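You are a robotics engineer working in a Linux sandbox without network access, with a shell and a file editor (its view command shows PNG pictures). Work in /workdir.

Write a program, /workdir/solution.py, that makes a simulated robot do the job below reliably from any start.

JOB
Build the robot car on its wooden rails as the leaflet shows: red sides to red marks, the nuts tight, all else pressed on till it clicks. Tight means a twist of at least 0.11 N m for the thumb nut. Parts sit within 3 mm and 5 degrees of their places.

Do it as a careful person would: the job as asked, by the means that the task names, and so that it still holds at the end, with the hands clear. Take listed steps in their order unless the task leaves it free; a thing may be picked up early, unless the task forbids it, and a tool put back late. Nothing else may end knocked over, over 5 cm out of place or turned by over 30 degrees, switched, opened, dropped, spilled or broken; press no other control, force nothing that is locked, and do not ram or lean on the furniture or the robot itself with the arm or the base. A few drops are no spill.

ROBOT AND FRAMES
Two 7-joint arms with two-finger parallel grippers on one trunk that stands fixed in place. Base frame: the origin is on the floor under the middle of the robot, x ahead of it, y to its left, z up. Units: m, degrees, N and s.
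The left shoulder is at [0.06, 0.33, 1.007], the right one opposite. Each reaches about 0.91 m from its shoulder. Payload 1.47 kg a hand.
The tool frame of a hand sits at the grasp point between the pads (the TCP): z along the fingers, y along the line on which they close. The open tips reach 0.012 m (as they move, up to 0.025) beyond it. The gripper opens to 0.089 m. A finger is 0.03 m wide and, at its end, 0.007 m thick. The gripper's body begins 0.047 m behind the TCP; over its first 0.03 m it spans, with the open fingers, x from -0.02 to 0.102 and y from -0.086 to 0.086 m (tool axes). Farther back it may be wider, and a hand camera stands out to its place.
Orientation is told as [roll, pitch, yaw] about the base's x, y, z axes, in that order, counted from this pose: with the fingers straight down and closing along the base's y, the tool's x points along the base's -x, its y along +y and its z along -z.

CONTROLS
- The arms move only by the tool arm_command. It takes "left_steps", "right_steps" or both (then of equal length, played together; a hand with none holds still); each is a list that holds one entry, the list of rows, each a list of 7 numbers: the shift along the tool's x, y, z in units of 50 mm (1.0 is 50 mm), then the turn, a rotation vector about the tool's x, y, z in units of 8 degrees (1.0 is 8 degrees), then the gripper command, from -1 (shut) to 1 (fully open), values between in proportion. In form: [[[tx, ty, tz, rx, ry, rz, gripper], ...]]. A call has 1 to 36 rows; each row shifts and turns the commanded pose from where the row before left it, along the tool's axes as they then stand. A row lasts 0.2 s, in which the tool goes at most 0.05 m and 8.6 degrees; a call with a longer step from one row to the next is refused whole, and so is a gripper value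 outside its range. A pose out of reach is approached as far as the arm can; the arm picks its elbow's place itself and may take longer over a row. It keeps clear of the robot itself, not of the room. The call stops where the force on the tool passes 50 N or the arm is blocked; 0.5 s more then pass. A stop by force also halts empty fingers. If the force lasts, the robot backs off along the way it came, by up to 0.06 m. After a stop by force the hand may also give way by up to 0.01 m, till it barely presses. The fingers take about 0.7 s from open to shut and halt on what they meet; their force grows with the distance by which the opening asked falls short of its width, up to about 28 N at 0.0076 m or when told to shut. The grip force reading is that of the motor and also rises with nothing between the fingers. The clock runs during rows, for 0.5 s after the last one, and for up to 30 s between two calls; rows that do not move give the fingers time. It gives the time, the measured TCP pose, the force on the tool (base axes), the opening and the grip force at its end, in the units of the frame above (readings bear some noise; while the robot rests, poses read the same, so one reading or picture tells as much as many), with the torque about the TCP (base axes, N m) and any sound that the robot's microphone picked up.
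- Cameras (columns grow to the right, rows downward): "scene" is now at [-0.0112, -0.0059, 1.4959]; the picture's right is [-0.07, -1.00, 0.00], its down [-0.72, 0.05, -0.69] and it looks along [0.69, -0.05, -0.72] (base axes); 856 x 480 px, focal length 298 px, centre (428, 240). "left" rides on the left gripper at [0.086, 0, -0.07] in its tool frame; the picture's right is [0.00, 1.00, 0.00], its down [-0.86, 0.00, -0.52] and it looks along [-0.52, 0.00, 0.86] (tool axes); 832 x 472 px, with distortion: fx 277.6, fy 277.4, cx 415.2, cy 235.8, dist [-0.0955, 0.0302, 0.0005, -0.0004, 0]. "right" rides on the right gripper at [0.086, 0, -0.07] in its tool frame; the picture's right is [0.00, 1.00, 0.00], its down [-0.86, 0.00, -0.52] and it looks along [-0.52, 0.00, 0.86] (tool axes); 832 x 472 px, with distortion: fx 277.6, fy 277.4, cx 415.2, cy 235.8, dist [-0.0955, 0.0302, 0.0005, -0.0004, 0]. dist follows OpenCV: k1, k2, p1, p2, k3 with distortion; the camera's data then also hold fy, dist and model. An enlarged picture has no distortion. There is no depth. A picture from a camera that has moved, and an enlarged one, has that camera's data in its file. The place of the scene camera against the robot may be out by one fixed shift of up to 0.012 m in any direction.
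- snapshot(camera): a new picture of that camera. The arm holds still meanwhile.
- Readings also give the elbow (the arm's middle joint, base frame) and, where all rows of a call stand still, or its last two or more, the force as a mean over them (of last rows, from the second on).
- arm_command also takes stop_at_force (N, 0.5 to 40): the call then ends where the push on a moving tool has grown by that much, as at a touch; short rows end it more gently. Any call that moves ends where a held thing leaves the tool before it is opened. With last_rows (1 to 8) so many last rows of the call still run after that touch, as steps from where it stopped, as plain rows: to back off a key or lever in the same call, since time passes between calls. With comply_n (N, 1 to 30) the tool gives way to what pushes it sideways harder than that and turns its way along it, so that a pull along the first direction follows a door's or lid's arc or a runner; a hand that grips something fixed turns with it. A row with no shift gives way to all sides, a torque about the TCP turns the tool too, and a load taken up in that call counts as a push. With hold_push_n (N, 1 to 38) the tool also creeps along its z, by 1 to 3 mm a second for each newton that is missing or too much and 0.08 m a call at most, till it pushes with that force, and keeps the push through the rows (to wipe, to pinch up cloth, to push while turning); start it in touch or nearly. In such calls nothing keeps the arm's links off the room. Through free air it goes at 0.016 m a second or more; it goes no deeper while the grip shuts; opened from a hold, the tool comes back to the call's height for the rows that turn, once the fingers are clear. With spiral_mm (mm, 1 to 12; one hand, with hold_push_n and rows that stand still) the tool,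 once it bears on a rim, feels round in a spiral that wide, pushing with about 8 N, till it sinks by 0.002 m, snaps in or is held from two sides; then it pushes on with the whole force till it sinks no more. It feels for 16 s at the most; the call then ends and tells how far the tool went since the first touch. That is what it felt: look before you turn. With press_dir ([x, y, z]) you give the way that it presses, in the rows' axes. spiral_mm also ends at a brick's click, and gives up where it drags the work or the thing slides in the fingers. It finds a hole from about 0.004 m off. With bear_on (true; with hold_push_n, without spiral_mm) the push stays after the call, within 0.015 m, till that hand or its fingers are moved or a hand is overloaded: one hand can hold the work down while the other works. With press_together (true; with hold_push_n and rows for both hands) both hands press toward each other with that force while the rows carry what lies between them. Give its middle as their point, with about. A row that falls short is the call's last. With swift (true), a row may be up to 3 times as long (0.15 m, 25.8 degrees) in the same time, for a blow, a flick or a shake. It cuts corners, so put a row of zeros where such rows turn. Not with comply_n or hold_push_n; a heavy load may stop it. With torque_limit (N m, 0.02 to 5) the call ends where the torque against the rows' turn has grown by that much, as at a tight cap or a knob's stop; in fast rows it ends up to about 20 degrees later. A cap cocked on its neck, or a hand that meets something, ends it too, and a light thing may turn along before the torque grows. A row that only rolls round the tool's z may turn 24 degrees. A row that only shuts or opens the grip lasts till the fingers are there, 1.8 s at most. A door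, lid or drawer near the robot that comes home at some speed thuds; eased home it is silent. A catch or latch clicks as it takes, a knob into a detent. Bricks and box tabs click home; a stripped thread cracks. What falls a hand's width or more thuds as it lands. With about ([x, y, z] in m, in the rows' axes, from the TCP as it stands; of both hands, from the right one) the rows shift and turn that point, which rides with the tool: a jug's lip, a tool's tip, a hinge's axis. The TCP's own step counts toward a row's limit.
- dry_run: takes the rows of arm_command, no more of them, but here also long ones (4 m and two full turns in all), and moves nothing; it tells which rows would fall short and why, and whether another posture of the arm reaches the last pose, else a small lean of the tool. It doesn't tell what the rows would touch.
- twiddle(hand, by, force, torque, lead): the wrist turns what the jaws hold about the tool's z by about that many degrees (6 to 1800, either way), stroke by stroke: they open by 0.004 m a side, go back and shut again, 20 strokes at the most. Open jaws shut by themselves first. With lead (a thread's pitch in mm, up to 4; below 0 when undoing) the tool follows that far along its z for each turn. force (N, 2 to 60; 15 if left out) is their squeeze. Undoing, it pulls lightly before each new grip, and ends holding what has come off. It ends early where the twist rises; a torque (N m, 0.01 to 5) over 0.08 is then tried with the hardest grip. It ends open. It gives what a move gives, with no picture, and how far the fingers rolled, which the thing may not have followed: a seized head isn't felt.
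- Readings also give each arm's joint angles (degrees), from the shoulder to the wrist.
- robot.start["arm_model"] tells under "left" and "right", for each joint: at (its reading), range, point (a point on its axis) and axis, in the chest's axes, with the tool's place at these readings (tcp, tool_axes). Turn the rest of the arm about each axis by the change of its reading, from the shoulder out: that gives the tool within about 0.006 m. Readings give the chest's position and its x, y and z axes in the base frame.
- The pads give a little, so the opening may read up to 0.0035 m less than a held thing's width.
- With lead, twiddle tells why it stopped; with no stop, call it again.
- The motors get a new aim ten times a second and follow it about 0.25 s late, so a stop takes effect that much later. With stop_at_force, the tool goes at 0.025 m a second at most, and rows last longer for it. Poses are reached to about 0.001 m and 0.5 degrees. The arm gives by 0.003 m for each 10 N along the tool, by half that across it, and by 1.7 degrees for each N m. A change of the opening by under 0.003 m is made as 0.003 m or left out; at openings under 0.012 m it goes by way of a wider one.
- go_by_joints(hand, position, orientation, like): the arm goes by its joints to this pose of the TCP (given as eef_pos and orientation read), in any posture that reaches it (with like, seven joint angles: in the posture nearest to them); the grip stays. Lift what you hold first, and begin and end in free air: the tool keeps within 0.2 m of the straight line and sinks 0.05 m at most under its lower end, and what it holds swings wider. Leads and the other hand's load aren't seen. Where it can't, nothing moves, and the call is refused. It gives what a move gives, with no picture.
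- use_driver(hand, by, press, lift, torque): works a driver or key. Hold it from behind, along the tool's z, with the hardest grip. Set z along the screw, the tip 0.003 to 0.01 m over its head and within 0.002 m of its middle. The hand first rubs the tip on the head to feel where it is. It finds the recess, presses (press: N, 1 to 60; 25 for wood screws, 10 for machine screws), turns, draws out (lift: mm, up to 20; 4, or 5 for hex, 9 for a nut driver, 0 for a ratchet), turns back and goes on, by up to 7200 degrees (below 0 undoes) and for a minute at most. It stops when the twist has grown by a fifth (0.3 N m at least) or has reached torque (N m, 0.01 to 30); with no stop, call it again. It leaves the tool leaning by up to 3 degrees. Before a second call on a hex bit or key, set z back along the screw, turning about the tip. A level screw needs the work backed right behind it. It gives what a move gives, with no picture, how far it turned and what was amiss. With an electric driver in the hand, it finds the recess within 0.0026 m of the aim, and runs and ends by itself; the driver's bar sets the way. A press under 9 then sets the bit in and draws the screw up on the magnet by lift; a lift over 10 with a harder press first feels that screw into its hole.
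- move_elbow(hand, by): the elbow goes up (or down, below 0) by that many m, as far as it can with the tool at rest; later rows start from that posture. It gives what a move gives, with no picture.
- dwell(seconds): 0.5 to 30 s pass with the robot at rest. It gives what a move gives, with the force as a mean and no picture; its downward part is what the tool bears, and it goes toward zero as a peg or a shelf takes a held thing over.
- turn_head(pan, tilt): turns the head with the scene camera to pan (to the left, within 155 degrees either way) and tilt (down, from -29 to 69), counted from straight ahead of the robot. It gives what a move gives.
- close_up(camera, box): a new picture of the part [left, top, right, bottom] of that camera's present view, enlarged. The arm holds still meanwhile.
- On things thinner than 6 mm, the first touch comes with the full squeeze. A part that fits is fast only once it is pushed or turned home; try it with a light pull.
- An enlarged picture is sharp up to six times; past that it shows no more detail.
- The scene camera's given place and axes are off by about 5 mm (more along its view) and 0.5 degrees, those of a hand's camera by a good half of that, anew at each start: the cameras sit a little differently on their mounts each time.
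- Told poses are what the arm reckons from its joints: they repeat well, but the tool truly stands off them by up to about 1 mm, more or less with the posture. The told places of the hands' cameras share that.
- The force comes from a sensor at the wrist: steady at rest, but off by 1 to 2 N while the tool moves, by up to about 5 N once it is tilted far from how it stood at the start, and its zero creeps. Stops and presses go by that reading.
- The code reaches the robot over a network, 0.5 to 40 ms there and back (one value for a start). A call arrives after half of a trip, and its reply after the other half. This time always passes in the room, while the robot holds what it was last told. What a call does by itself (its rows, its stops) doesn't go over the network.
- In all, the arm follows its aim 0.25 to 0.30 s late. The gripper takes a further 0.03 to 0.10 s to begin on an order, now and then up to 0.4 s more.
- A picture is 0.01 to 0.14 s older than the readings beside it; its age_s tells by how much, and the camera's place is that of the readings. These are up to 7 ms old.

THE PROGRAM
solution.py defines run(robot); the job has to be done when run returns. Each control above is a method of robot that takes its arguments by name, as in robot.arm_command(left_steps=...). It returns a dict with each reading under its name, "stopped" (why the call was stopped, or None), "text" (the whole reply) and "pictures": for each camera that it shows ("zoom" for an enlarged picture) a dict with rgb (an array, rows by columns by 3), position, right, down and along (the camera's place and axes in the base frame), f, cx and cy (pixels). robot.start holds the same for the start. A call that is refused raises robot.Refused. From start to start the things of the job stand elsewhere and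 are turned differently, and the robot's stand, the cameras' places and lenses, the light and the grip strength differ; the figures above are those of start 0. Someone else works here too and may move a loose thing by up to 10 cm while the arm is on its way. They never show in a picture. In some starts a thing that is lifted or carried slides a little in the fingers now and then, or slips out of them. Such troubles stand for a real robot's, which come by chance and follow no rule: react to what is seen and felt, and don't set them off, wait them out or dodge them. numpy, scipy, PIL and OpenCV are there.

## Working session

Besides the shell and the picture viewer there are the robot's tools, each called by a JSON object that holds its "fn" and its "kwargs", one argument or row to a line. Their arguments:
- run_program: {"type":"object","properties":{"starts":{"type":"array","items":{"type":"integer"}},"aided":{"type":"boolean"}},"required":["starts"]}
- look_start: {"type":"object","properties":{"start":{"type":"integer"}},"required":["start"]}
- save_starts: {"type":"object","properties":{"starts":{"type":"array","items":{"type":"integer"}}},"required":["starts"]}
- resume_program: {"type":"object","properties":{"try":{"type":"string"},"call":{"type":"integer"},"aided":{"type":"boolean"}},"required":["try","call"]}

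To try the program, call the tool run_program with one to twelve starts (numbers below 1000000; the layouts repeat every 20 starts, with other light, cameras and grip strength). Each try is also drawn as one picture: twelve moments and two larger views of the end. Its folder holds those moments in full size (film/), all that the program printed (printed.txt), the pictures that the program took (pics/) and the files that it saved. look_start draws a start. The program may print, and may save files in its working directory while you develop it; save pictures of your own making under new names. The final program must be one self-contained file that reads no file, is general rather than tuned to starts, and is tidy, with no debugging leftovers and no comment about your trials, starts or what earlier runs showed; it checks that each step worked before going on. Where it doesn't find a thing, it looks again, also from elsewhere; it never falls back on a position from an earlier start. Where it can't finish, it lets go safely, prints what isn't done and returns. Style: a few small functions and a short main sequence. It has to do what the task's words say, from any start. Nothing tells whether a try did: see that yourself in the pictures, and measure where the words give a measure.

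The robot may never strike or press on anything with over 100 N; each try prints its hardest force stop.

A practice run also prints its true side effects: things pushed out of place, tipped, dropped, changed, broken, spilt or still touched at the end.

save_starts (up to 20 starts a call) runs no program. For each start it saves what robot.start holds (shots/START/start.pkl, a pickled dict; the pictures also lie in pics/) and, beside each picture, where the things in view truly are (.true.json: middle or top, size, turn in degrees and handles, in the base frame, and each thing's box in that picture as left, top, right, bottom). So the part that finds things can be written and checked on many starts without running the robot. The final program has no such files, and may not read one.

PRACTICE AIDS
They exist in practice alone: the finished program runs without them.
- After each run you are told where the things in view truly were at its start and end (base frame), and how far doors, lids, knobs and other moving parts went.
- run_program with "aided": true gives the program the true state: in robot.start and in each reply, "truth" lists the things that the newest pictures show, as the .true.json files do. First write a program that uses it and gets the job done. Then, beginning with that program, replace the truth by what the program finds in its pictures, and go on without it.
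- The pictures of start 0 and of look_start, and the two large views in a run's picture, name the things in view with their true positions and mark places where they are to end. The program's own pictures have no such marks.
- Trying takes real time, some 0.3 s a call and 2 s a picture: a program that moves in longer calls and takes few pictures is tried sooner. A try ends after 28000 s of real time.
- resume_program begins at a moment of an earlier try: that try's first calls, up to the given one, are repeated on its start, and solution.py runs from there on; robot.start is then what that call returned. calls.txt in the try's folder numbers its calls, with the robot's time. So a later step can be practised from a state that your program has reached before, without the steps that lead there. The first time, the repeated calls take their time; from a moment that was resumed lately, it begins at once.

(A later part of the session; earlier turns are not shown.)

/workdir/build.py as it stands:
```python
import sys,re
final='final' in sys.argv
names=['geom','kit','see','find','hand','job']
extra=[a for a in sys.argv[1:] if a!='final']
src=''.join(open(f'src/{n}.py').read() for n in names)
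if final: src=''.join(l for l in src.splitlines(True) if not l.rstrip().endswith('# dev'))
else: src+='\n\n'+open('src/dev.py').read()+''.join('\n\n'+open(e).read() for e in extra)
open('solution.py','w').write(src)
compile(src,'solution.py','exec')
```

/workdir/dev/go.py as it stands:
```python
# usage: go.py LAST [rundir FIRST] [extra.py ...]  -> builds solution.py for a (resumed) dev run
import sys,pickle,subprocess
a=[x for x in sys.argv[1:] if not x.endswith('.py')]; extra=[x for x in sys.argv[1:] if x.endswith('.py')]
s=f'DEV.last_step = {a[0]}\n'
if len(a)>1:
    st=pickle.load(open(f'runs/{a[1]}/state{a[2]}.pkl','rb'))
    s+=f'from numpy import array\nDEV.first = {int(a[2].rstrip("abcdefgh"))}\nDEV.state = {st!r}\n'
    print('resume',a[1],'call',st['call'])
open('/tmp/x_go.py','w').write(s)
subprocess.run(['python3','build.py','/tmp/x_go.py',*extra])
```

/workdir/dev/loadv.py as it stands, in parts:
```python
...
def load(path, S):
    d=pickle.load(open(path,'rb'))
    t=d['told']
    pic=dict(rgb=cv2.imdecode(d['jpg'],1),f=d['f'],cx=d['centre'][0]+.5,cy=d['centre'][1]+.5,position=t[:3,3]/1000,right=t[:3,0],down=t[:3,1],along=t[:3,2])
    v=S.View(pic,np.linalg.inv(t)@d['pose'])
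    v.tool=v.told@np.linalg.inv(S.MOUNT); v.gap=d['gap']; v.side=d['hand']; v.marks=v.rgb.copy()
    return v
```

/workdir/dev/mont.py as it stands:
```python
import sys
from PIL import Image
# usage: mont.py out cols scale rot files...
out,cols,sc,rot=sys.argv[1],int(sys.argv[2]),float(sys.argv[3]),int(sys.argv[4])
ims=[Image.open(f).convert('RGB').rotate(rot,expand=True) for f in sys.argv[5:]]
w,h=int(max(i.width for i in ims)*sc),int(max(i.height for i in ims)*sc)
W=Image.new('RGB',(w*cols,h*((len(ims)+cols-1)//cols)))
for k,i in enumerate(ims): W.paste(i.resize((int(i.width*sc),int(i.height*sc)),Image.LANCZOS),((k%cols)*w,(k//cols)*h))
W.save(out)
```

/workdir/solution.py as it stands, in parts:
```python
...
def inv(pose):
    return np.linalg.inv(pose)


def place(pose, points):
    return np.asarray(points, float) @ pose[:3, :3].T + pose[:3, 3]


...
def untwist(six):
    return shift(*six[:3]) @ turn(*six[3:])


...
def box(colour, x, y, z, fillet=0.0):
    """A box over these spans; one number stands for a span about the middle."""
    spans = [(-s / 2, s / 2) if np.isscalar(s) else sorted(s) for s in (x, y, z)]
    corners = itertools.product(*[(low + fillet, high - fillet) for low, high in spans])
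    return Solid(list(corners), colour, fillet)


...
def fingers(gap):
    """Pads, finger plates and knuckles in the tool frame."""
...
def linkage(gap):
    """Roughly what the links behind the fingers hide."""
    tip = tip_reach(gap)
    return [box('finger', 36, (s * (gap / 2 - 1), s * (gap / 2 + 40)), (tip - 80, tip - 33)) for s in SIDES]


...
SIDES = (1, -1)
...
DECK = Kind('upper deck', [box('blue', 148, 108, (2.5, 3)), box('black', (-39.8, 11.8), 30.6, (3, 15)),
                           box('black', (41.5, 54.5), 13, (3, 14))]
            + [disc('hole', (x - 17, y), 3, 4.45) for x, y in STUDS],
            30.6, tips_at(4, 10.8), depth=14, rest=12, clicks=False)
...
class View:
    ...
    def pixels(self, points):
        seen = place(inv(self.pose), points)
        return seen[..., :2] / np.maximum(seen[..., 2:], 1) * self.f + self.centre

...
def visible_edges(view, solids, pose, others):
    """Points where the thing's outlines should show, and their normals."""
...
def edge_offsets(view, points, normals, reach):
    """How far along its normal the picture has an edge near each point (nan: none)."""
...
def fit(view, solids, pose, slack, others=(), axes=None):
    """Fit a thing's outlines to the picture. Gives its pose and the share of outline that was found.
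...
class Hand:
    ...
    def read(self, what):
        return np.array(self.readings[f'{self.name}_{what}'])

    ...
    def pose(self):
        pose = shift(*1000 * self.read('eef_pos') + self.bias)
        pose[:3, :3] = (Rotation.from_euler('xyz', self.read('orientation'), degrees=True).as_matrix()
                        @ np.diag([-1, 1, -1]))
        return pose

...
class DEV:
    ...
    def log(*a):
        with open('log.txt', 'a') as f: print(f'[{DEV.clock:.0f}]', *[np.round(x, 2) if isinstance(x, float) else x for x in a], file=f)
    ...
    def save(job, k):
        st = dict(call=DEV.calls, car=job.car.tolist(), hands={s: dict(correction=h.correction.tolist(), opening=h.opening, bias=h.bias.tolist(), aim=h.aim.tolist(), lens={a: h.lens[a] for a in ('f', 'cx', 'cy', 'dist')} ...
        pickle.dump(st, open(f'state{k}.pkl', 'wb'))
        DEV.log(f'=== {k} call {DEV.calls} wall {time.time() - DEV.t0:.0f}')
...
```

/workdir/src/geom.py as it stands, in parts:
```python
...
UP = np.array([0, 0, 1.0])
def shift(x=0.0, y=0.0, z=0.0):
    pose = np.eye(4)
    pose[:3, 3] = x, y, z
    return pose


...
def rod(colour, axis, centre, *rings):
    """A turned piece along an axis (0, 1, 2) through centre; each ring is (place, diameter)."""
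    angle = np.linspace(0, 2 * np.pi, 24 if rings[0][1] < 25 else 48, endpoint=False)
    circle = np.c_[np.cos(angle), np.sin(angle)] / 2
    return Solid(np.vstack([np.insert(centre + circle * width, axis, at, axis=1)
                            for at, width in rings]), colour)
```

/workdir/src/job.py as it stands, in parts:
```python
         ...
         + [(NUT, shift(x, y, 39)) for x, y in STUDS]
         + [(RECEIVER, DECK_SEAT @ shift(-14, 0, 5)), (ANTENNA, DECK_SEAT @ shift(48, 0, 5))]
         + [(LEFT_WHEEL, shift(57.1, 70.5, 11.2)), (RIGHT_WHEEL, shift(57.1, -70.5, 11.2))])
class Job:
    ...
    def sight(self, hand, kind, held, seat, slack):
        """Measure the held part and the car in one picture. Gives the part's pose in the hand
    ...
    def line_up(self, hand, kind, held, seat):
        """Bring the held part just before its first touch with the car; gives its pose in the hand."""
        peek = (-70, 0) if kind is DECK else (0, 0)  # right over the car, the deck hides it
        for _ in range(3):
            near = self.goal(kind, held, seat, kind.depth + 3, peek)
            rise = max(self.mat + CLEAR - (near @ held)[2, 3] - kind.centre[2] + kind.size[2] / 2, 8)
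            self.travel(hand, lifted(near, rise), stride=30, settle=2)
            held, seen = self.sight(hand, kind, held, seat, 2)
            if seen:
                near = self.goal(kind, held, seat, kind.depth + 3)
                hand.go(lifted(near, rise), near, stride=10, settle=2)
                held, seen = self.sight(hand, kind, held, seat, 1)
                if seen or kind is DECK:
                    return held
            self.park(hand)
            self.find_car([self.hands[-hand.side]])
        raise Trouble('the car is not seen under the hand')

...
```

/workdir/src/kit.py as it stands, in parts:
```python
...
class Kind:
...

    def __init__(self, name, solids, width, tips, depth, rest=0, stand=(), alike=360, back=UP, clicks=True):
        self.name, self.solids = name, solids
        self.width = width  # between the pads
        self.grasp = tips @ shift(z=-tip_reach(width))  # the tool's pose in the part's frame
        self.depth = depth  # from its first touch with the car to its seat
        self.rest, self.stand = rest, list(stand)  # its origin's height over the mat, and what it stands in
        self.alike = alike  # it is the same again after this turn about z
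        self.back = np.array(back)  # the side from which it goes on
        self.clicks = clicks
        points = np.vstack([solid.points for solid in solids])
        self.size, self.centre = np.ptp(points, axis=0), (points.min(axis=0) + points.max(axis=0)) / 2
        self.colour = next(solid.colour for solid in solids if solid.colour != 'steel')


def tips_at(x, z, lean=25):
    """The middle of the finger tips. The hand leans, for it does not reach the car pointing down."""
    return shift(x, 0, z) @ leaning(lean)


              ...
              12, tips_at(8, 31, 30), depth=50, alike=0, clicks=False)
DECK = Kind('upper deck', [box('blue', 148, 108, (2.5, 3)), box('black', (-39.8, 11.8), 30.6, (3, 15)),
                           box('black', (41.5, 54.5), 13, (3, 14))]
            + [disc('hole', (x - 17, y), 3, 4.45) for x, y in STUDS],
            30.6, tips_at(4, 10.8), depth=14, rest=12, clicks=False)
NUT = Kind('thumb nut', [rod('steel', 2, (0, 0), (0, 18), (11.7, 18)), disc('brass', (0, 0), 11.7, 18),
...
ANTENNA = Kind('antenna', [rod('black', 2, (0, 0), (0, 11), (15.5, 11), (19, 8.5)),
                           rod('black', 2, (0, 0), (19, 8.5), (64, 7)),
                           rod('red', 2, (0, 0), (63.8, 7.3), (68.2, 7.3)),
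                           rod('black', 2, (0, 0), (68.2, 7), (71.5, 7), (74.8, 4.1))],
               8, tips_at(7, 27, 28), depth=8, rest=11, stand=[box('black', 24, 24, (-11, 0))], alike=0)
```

View /tmp/m.png

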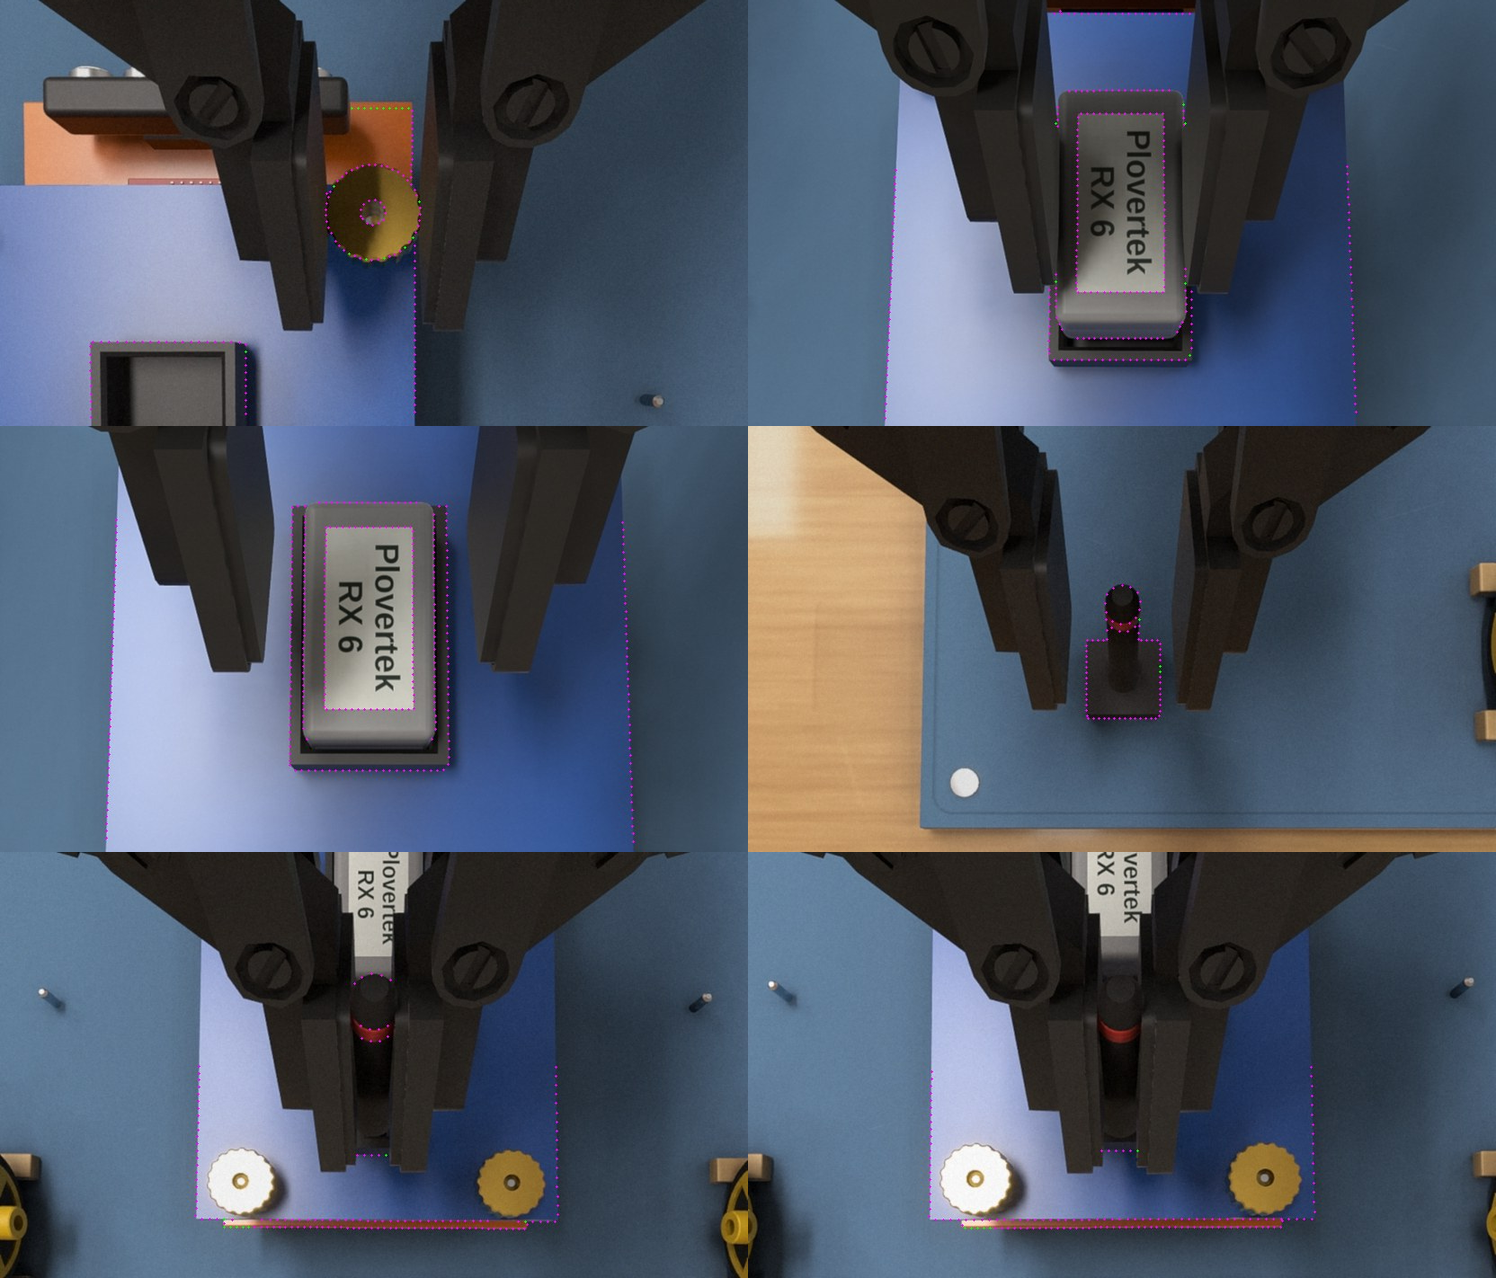

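```bash
cd /workdir && cat > dev/t_deck.py <<'EOF'
import sys,glob,re; sys.path[:0]=['dev','.']
import numpy as np, solution as S, loadv
from solution import *
S.DEV.fitted=staticmethod(lambda *a:None)
views=[]
for run in '013_start3','011_start3','011_start5','011_start6','011_start7':
    L=open(f'runs/{run}/log.txt').read().split('find upper deck')[1].splitlines()[1:3]
    for l in L:
        n=int(l.split()[2]); six=np.array(l.split('[')[2].split(']')[0].split(),float)
        views.append((loadv.load(f'runs/{run}/v{n:03d}.pkl',S),untwist(six)))
plate=[DECK.solids[0]]+DECK.solids[3:]
V=[]
for v,p in views:
    hand=[(fingers(v.gap)+linkage(v.gap),v.tool)]
    p,f=fit(v,plate,p,[1,1,1,.2,.2,.5],hand+[(DECK.solids[1:3],p)])
    V.append((v,p,hand))
def offs(solid,others):
    out=[]
    for v,p,hand in V:
        X,m=visible_edges(v,[solid],p,hand+[(others,p)])
        o=edge_offsets(v,X,m,1.5); Xl=place(inv(p),X); ml=m@p[:3,:3]
        row=[]
        for ax,s in (0,-1),(0,1),(1,-1),(1,1):
            k=(ml[:,ax]*s>.6)&np.isfinite(o)
            row.append(f'{np.median(o[k]):5.2f}@z{Xl[k,2].mean():4.1f}' if k.sum()>2 else '     -     ')
        print(*row, 'cam',place(inv(p),v.pose[:3,3]).round(0))
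print('plate'); offs(DECK.solids[0],DECK.solids[1:3])
print('socket'); offs(DECK.solids[1],[])
print('top only'); offs(box('black',(-38,14),30.6,(14.9,15)),[])
print('ant'); offs(DECK.solids[2],[])
v,p,_=V[1]
from PIL import Image
g=np.stack(np.broadcast_arrays(np.arange(-50,65,.08)[None,:],np.arange(-20,20,.08)[:,None],15.),-1)
im=cv2.remap(v.rgb,np.float32(v.pixels(place(p,g))),None,cv2.INTER_CUBIC); im=np.uint8(255*(im/255)**.5)
for x in range(-50,65,5): cv2.line(im,(int((x+50)/.08),0),(int((x+50)/.08),30 if x%10 else 60),(255,255,0),1); cv2.putText(im,str(x),(int((x+50)/.08),45),0,.4,(255,255,0))
Image.fromarray(im).save('/tmp/m.png')
EOF
python3 dev/t_deck.py; grep -h -o "'name': 'stub aerial'[^}]*" -r shots/*/pics/*.true.json | head -1; python3 - <<'EOF'
import json,glob
seen={}
for f in glob.glob('/workdir/shots/*/pics/*.true.json'):
    for t in json.load(open(f))['things']: seen[t['name']]=(t['size'],t['foot_top_z'])
for k,v in seen.items(): print(k,v)
EOF
```

```text
plate
 0.00@z 3.0  0.00@z 3.0 -0.00@z 3.0  0.01@z 3.0 cam [ 44.   2. 203.]
 0.01@z 3.0  0.01@z 3.0 -0.01@z 3.0 -0.00@z 3.0 cam [ 43.  -1. 160.]
 0.01@z 3.0  0.02@z 3.0 -0.00@z 3.0 -0.00@z 3.0 cam [ 44.   2. 204.]
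-0.00@z 3.0 -0.00@z 3.0 -0.00@z 3.0  0.00@z 3.0 cam [ 42.   0. 159.]
 0.00@z 3.0  0.01@z 3.0 -0.01@z 3.0 -0.00@z 3.0 cam [ 41.   2. 201.]
 0.01@z 3.0  0.01@z 3.0 -0.01@z 3.0 -0.01@z 3.0 cam [ 41.  -0. 155.]
-0.01@z 3.0  0.00@z 3.0  0.00@z 3.0  0.00@z 3.0 cam [ 43.   4. 204.]
 0.00@z 3.0  0.00@z 3.0 -0.00@z 3.0 -0.00@z 3.0 cam [ 43.   2. 159.]
-0.00@z 3.0  0.01@z 3.0  0.00@z 3.0  0.01@z 3.0 cam [ 43.   1. 202.]
-0.00@z 3.0 -0.00@z 3.0 -0.00@z 3.0  0.01@z 3.0 cam [ 41.  -1. 156.]
socket
-1.84@z15.0  0.11@z 3.0 -0.03@z14.8  0.05@z14.8 cam [ 44.   2. 203.]
-1.70@z15.0 -0.42@z 3.0 -0.04@z14.7  0.05@z14.3 cam [ 43.  -1. 160.]
-1.79@z15.0  0.10@z 3.0 -0.03@z14.8  0.03@z14.8 cam [ 44.   2. 204.]
-1.72@z15.0 -0.33@z 3.0  0.01@z14.7  0.06@z14.4 cam [ 42.   0. 159.]
-1.87@z15.0  0.30@z 3.0 -0.09@z14.8  0.06@z14.7 cam [ 41.   2. 201.]
-1.76@z15.0 -0.23@z 3.0 -0.05@z14.7  0.08@z14.4 cam [ 41.  -0. 155.]
-1.74@z15.0  0.13@z 3.0 -0.01@z15.0  0.01@z15.0 cam [ 43.   4. 204.]
-1.68@z15.0 -0.43@z 3.0  0.02@z14.7  0.03@z14.4 cam [ 43.   2. 159.]
-1.88@z15.0  0.15@z 3.0 -0.08@z14.8  0.06@z14.6 cam [ 43.   1. 202.]
-1.69@z15.0 -0.31@z 3.0 -0.04@z14.7  0.05@z14.4 cam [ 41.  -1. 156.]
top only
-0.18@z15.0 -0.14@z14.9 -0.03@z15.0  0.05@z15.0 cam [ 44.   2. 203.]
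-0.12@z15.0 -0.26@z14.9 -0.04@z15.0  0.06@z15.0 cam [ 43.  -1. 160.]
-0.15@z15.0 -0.17@z14.9 -0.04@z15.0  0.03@z15.0 cam [ 44.   2. 204.]
-0.13@z15.0 -0.15@z14.9  0.00@z15.0  0.06@z15.0 cam [ 42.   0. 159.]
-0.20@z15.0 -0.13@z14.9 -0.10@z15.0  0.06@z15.0 cam [ 41.   2. 201.]
-0.19@z15.0 -0.13@z14.9 -0.06@z15.0  0.08@z15.0 cam [ 41.  -0. 155.]
-0.08@z15.0 -0.19@z14.9 -0.01@z15.0  0.02@z15.0 cam [ 43.   4. 204.]
-0.11@z15.0 -0.23@z14.9  0.02@z15.0  0.03@z15.0 cam [ 43.   2. 159.]
-0.23@z15.0 -0.15@z14.9 -0.08@z15.0  0.05@z15.0 cam [ 43.   1. 202.]
-0.13@z15.0 -0.19@z14.9 -0.04@z15.0  0.05@z15.0 cam [ 41.  -1. 156.]
ant
 0.02@z14.0  0.08@z14.0 -0.01@z14.0  0.01@z14.0 cam [ 44.   2. 203.]
 0.11@z14.0  0.07@z14.0 -0.04@z14.0  0.08@z14.0 cam [ 43.  -1. 160.]
 0.09@z14.0  0.08@z14.0  0.04@z14.0  0.02@z14.0 cam [ 44.   2. 204.]
-0.02@z14.0  0.04@z14.0 -0.04@z14.0  0.06@z14.0 cam [ 42.   0. 159.]
-0.01@z 3.0  0.15@z14.0 -0.05@z14.0  0.08@z14.0 cam [ 41.   2. 201.]
-0.00@z 3.0  0.08@z14.0 -0.05@z14.0  0.09@z14.0 cam [ 41.  -0. 155.]
 0.04@z14.0  0.06@z14.0  0.03@z14.0  0.08@z14.0 cam [ 43.   4. 204.]
 0.05@z14.0  0.05@z14.0 -0.00@z14.0  0.05@z14.0 cam [ 43.   2. 159.]
 0.06@z14.0  0.10@z14.0  0.02@z14.0  0.06@z14.0 cam [ 43.   1. 202.]
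 0.03@z 3.0  0.00@z14.0 -0.01@z14.0  0.07@z14.0 cam [ 41.  -1. 156.]
gear motor ([0.022, 0.063, 0.03], [0.751, 0.773])
long spacer ([0.012, 0.012, 0.036], [0.751, 0.787])
upper deck ([0.108, 0.148, 0.015], [0.763, 0.778])
motor strap ([0.031, 0.012, 0.025], [0.751, 0.776])
green power pack ([0.056, 0.019, 0.028], [0.751, 0.779])
motor driver unit ([0.042, 0.028, 0.025], [0.751, 0.776])
headlight bar ([0.076, 0.012, 0.023], [0.753, 0.776])
thumb nut ([0.019, 0.019, 0.012], [0.751, 0.763])
```

View /tmp/m.png

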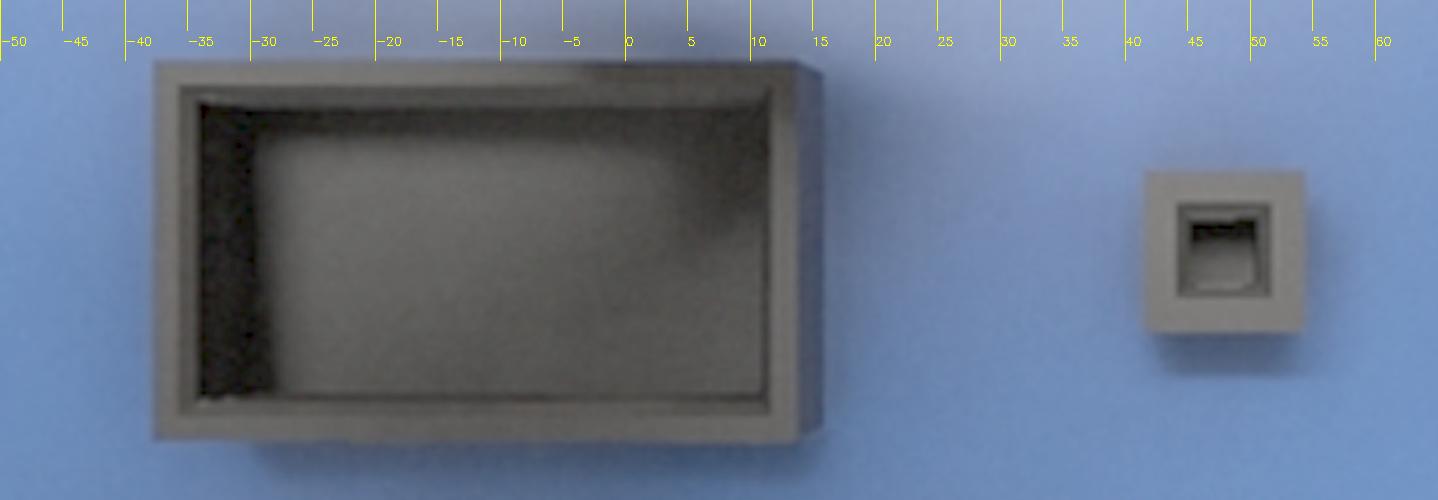

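```bash
cd /workdir && python3 - <<'EOF'
s=open('src/kit.py').read()
s=s.replace("(-39.8, 11.8)","(-37.8, 13.8)").replace("30.6, tips_at(4, 10.8), depth=14, rest=12, clicks=False)","30.6, tips_at(4, 10.8), depth=14, rest=12, clicks=False, peek=(-70, 0))")
s=s.replace("alike=360, back=UP, clicks=True):","alike=360, back=UP, clicks=True,\n                 peek=(0, 0)):")
s=s.replace("        self.clicks = clicks\n","        self.clicks = clicks\n        self.peek = peek  # how far aside it has to be held for the camera to see its place\n")
s=s.replace("""rod('black', 2, (0, 0), (19, 8.5), (64, 7)),""","""rod('black', 2, (0, 0), (19, 8.5), (64, 7)), rod('black', 2, (0, 0), (-9, 4.8), (0, 4.8)),""")
s=s.replace("depth=8, rest=11, stand=[box('black', 24, 24, (-11, 0))], alike=0)","depth=9, rest=11, stand=[box('black', 24, 24, (-11, 0))], alike=90,\n               peek=(0, -30))")
open('src/kit.py','w').write(s)
s=open('src/job.py').read()
s=s.replace("shift(-14, 0, 5)","shift(-12, 0, 5)").replace("shift(48, 0, 5)","shift(48, 0, 14)")
s=s.replace("        peek = (-70, 0) if kind is DECK else (0, 0)  # right over the car, the deck hides it\n","").replace("kind.depth + 3, peek)","kind.depth + 3, kind.peek)")
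s=s.replace("""                held, seen = self.sight(hand, kind, held, seat, 1)
                if seen or kind is DECK:
                    return held
""","""                if any(kind.peek):
                    return held
                held, seen = self.sight(hand, kind, held, seat, 1)
                if seen:
                    return held
""")
open('src/job.py','w').write(s)
EOF
python3 dev/go.py 19 021_start3 17
```

```text
resume 021_start3 call 838
```

{"fn": "resume_program", "kwargs": {
  "try": "021_start3",
  "call": 838
}}

```text
start 3: the program ran to its end; ended at 1496 s after 77 calls; force stops 0; side effects: rv deck is still touched; picture: runs/022_start3/film.png
truly, at the start (base frame, m): gear motor middle [0.606, 0.085, 0.762], turned 177.0 degrees; gear motor middle [0.606, -0.195, 0.762], turned 3.0 degrees; long spacer middle [0.712, 0.08, 0.769], turned -90.0 degrees; long spacer middle [0.712, -0.19, 0.769], turned -90.0 degrees; long spacer middle [0.712, 0.13, 0.769], turned -90.0 degrees; long spacer middle [0.712, -0.24, 0.769], turned -90.0 degrees; upper deck middle [0.774, 0.235, 0.77], turned -90.0 degrees; motor strap middle [0.587, 0.15, 0.763], turned -90.0 degrees; motor strap middle [0.587, -0.26, 0.763], turned -90.0 degrees; green power pack middle [0.652, -0.27, 0.765], turned -90.0 degrees; motor driver unit middle [0.652, 0.16, 0.764], turned -90.0 degrees; headlight bar middle [0.586, -0.355, 0.764], turned -90.0 degrees; thumb nut middle [0.747, -0.32, 0.757], turned -90.0 degrees; thumb nut middle [0.747, -0.37, 0.757], turned -90.0 degrees; thumb nut middle [0.697, -0.32, 0.757], turned -90.0 degrees; thumb nut middle [0.697, -0.37, 0.757], turned -90.0 degrees
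truly, at the end (base frame, m): gear motor middle [0.759, -0.085, 0.815], turned -90.0 degrees; long spacer middle [0.674, -0.001, 0.802], turned -89.0 degrees; long spacer middle [0.803, -0.081, 0.821], turned -90.0 degrees; long spacer middle [0.675, -0.089, 0.823], turned -89.0 degrees; upper deck middle [0.739, -0.038, 0.837], turned -89.0 degrees; motor strap middle [0.762, -0.079, 0.816], turned -89.0 degrees; green power pack middle [0.705, -0.045, 0.81], turned -89.0 degrees; motor driver unit middle [0.67, -0.046, 0.81], turned -89.0 degrees; headlight bar middle [0.638, -0.046, 0.808], turned -89.0 degrees; thumb nut middle [0.804, -0.074, 0.847], turned -134.0 degrees; thumb nut middle [0.803, 0.0, 0.829], turned -125.0 degrees; thumb nut middle [0.676, -0.082, 0.849], turned -142.0 degrees; thumb nut middle [0.675, 0.005, 0.828], turned -141.0 degrees; grey receiver unit middle [0.727, -0.036, 0.844], turned -89.0 degrees; stub aerial middle [0.787, -0.028, 0.875], turned -89.0 degrees; car wheel middle [0.778, 0.016, 0.79], turned 82.0 degrees
```

```bash
cd /workdir; grep -v " look \|find " runs/022_start3/log.txt | cut -c1-230 | tr -s ' ' | sed 's/in row.*//'; ls runs/022_start3/*.jpg | tr '\n' ' '
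```

```text
[0] === 17 call 838 wall 1274
[1381] gripped 8.1 28.1 [ 0.7 -0.1 0. ] [0.57 0.47 0.76]
[1386] sight 5 slid [-0.59 -0.18 -0.33 -0.5 -0.06 0.12] 1.0 car [720.22 -53.92 782.87 0. -0.2 -0.06] 0.98 off [ 0.84 -31.35 21.82 -0.39 0.23 -0.03]
[1392] short [-0.55 -0.09 4.92] 0.6
[1394] r {'hold_push_n': 14} [781.38 -54.55 884.28] F [-4. -1.9 14. ] T [-0.15 0.2 -0.03] gap 8.1 {}
[1394] short [ 0.76 -0.13 1.96 0.2 -0.26 0.15]
[1395] r {'hold_push_n': 22} [780.98 -54.55 883.38] F [-8.8 -4.3 21.1] T [-0.22 0.31 -0.03] gap 8.1 {'heard': 'snap'}
[1395] short [ 0.53 -0.22 1.07 0.11 -0.46 0.01]
[1399] check 6 [ 0.06 -0.1 -0.07 0.13 0.05 0.02] 0.94 car [720.59 -53.68 782.49 0.01 -0.29 -0.04] 0.95
[1399] === 18 call 858 wall 1303
[1415] gripped 61.4 28.2 [1.3 0.4 1.2] [-0.59 0.15 0.17]
[1419] sight 11 slid [-0.01 0.71 -0.07 0.46 0. 0.14] 0.73 car [720.15 -55.88 783.77 -0.05 -0.02 -0.16] 0.96 off [-0.49 15.33 80.71 0.64 -0.24 0.27]
[1422] sight 12 slid [-0.02 0.04 0.01 0.06 -0.02 -0.06] 0.73 car [719.96 -55.91 783.91 0.03 0. -0.3 ] 0.73 off [ 0.39 12.57 -0.02 0.13 -0.3 -0.16]
[1426] short [0.42 6.36 0.49] 0.6
[1428] l {'hold_push_n': 14} [773.41 17.43 807.47] F [-2.3 12.8 2.3] T [ 0.09 0.28 -0.18] gap 61.4 {}
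[1428] short [ 1.52 -1.15 0.01 0.29 0.59 0.27]
[1430] l {'hold_push_n': 22} [774.61 11.43 807.67] F [-3. 17.3 3.1] T [ 0.16 0.25 -0.22] gap 61.4 {'heard': 'snap'}
[1430] short [ 2.76 -7.07 0.19 0.59 0.59 0.37]
[1433] check 13 [-0.12 -0.58 2.79 0.21 -0.04 0.49] 0.08 car [721.33 -56.33 785.08 0. -0.01 -0.38] 0.21
[1433] === 19 call 879 wall 1341
[1446] TROUBLE right wheel the right wheel has moved
[1446] car 18 left 0.7 [721.8 -61.73 783.76 -0.01 0.01 -0.46] 0.82
[1478] gripped 62.2 27.7 [0.6 0. 0.5] [-0.35 -0.04 0.79]
[1482] sight 26 slid [ 0.22 -0.8 -0.6 -0.58 -0.02 0.05] 0.72 car [721.65 -61.03 782.98 -0.02 -0.05 -0.45] 0.92 off [ 0.4 -13.91 81.78 -0.83 0.02 -0.12]
[1485] sight 27 slid [-0.03 -0.06 0.04 -0.05 0.01 0.04] 0.7 car [721.25 -61.46 783.2 -0.01 -0.01 -0.31] 0.82 off [ 0.21 -12.38 0.04 0.08 0.03 -0.22]
[1489] short [ 0.31 -5.64 0.36] 0.6
[1491] r {'hold_push_n': 14} [ 773.41 -133.8 807.33] F [ -1.3 -12.6 0.2] T [-0.18 0.06 0.07] gap 62.2 {}
[1491] short [ 1.33 2.48 0.1 -0.81 0.21 -0.39]
[1492] r {'hold_push_n': 22} [ 774.31 -125.9 807.33] F [ -2.5 -17.7 1.6] T [-0.27 0.12 0.18] gap 62.2 {'heard': 'snap'}
[1492] short [ 2.17 10.33 0.08 -1.01 0.31 -0.49]
[1496] check 28 [-0.2 0.44 1.34 -0.19 -0.06 -0.07] 0.06 car [719.5 -60.44 783.08 -0.02 -0.02 -0.07] 0.45
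runs/022_start3/v003.jpg runs/022_start3/v004.jpg runs/022_start3/v005.jpg runs/022_start3/v006.jpg runs/022_start3/v009.jpg runs/022_start3/v010.jpg runs/022_start3/v011.jpg runs/022_start3/v012.jpg runs/022_start3/v013.jpg runs/022_start3/v016.jpg runs/022_start3/v017.jpg runs/022_start3/v018.jpg runs/022_start3/v021.jpg runs/022_start3/v024.jpg runs/022_start3/v025.jpg runs/022_start3/v026.jpg runs/022_start3/v027.jpg runs/022_start3/v028.jpg 
```

View /workdir/runs/022_start3/film.png

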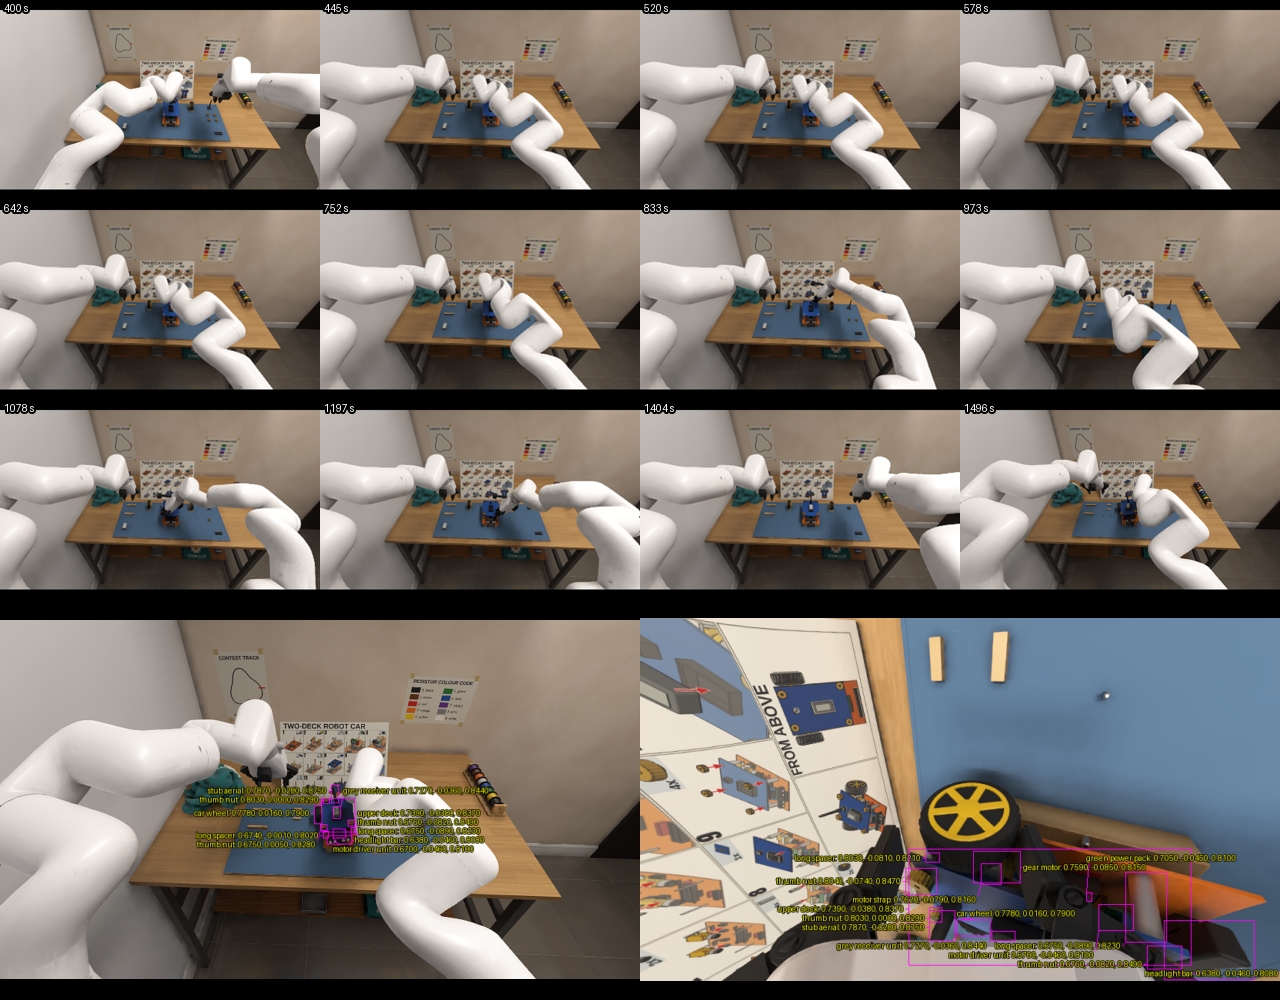

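```bash
cd /workdir && R=runs/022_start3; python3 dev/mont.py /tmp/m.png 2 0.9 0 $R/v010.jpg $R/v012.jpg $R/v013.jpg $R/v017.jpg $R/v027.jpg $R/v028.jpg; grep " look \|find " $R/log.txt | cut -c1-120 | tail -14
```

```text
[1371] find antenna 0.96(821,-344,0) 0.96(821,-344,0)
[1376]  look 3 [ 820.71 -344.13  762.14    0.05   -0.1    -0.03] 0.99
[1378]  look 4 [ 820.55 -344.34  762.04    0.06   -0.09   -0.05] 1.0
[1404] find left wheel 0.99(810,99,0) 0.89(811,-210,-180)
[1409]  look 9 [810.83  98.02 780.86  -0.09   0.    -0.29] 0.8
[1412]  look 10 [810.31  98.21 781.61   0.03  -0.    -0.03] 0.75
[1438] find right wheel 0.95(811,-215,-2)
[1444]  look 16 [ 810.7  -215.62  780.59    0.03    0.     -0.37] 0.76
[1446]  look 17 [ 810.86 -215.36  780.49   -0.07   -0.     -1.16] 0.75
[1452] find right wheel 0.95(811,-216,0) 0.86(562,-438,162)
[1458]  look 21 [ 810.82 -215.81  780.71    0.03    0.     -0.32] 0.73
[1466] find right wheel 0.89(811,-215,-2) 0.88(607,-137,15) 0.87(604,-426,165)
[1472]  look 24 [ 811.   -215.65  780.83    0.03    0.     -0.34] 0.75
[1474]  look 25 [ 810.86 -215.01  780.66   -0.02   -0.     -0.73] 0.78
```

View /tmp/m.png

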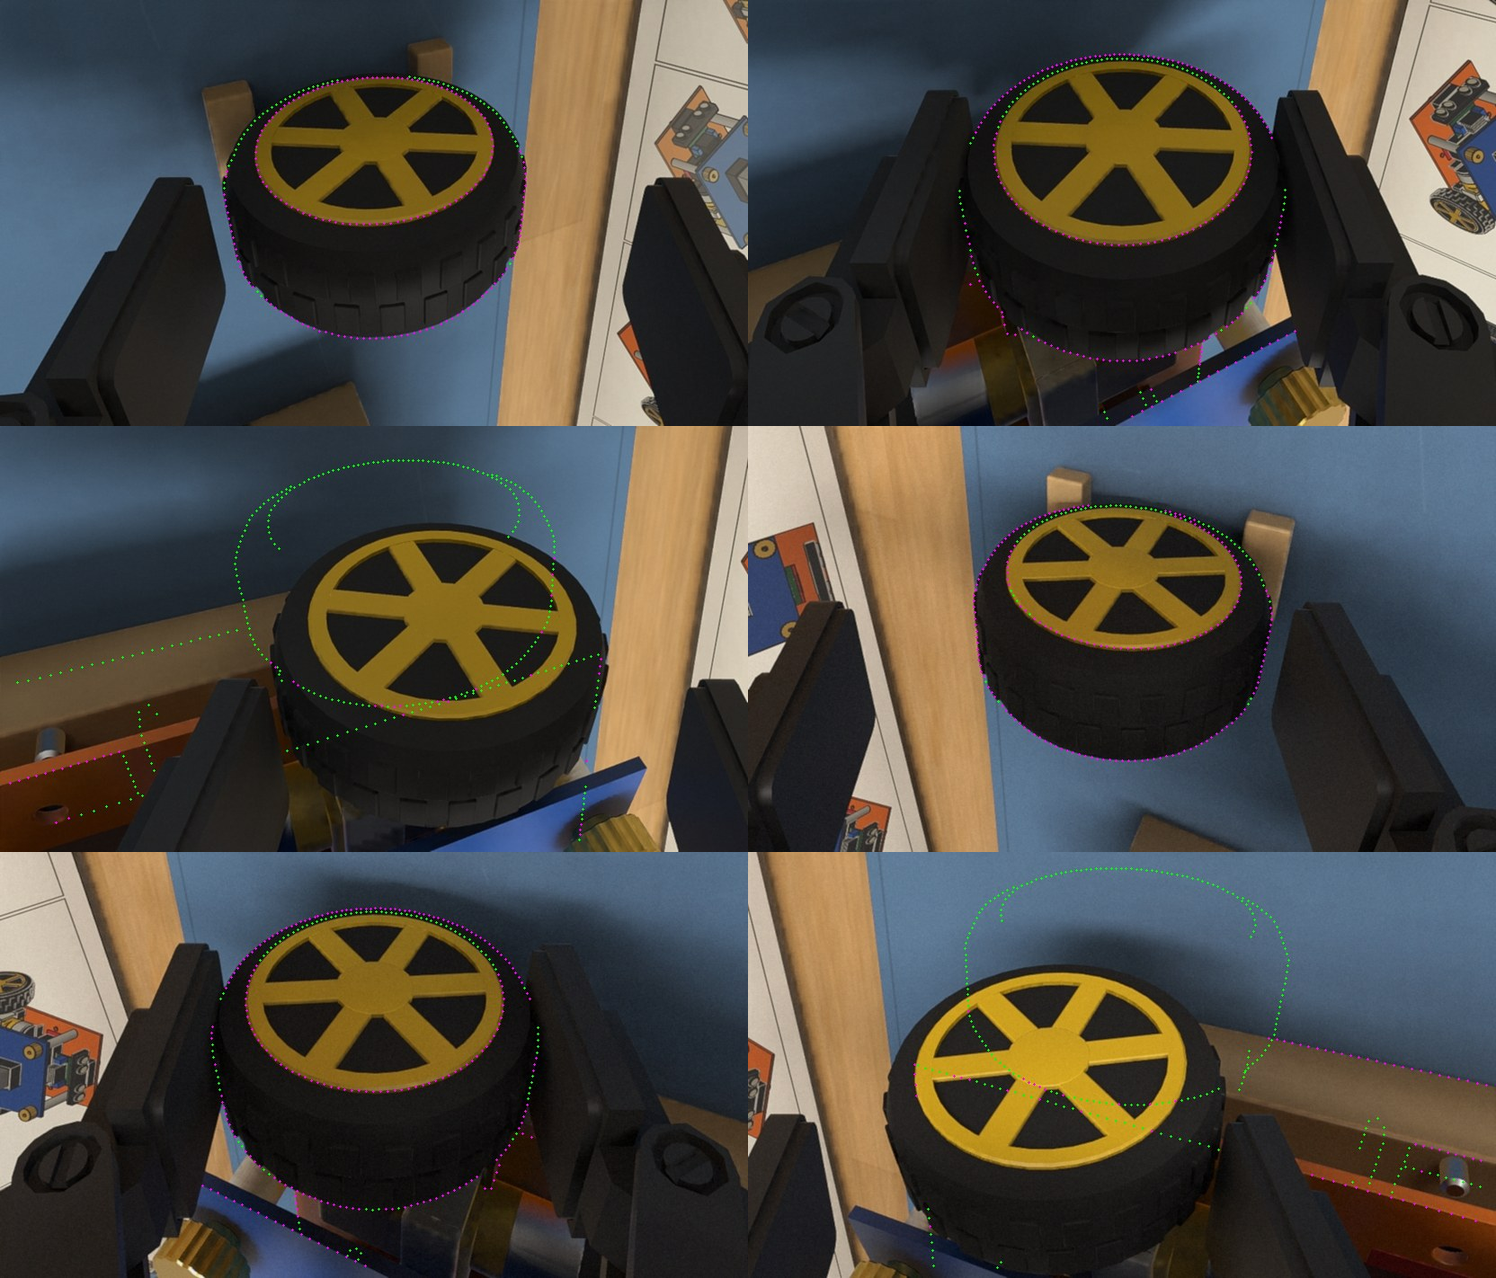

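```bash
cd /workdir
cat > dev/t_wheel.py <<'EOF'
import sys,glob,re; sys.path[:0]=['dev','.']
import numpy as np, solution as S, loadv
from solution import *
S.DEV.fitted=staticmethod(lambda *a:None)
V=[]
for n,side,six in (9,1,[810.83,98.02,780.86]),(10,1,[810.3,98.2,781.6]),(16,-1,[810.7,-215.6,780.6]),(17,-1,[810.86,-215.4,780.5]),(12,1,[720+57.1+.4,-55.9+70.5+12.6,783.9+11.2]),(27,-1,[721.25+57.3,-61.46-70.5-12.4,783.2+11.2]):
    v=loadv.load(f'runs/022_start3/v{n:03d}.pkl',S); V.append((v,side,shift(*six),[(fingers(v.gap)+linkage(v.gap),v.tool)]))
def model(side,D=62,w=6.8,D2=57.8,w2=11.1,D3=50.2,w3=13,R=48,h=13.6,t=.6):
    tyre=(-w3,D3),(-w2,D2),(-w,D),(w,D),(w2,D2),(w3,D3)
    return [rod('black',1,(0,0),*tyre),rod('yellow',1,(0,0),(-13.6*side,12),(-25*side,12))]+[rod('spokes',1,(0,0),((h-t)*s,R),(h*s,R)) for s in SIDES]
def score(**k):
    out=[]
    for v,side,p,hand in V:
        q,f=fit(v,model(side,**k),p,[1,1,.7,.1,.1,1],hand); out.append(f)
    print(k,np.round(out,2),round(np.mean(out),3),flush=True)
score(); score(t=.05); score(t=.05,R=47.5); score(t=.05,h=13.1); score(t=.05,h=13.1,R=47.5); score(t=.05,h=13.1,D=61.4);score(t=.05,h=13.1,D=61.4,D2=57,D3=49)
EOF
python3 dev/t_wheel.py
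```

```text
{} [0.75 0.75 0.8  0.79 0.71 0.7 ] 0.751
{'t': 0.05} [0.78 0.69 0.8  0.7  0.7  0.72] 0.73
{'t': 0.05, 'R': 47.5} [0.79 0.75 0.84 0.73 0.74 0.77] 0.771
{'t': 0.05, 'h': 13.1} [0.91 0.91 0.95 0.97 0.91 0.89] 0.922
{'t': 0.05, 'h': 13.1, 'R': 47.5} [0.87 0.85 0.95 0.85 0.9  0.89] 0.884
{'t': 0.05, 'h': 13.1, 'D': 61.4} [0.74 0.93 0.89 0.95 0.89 0.85] 0.875
{'t': 0.05, 'h': 13.1, 'D': 61.4, 'D2': 57, 'D3': 49} [0.77 0.87 0.92 0.9  0.7  0.75] 0.818
```

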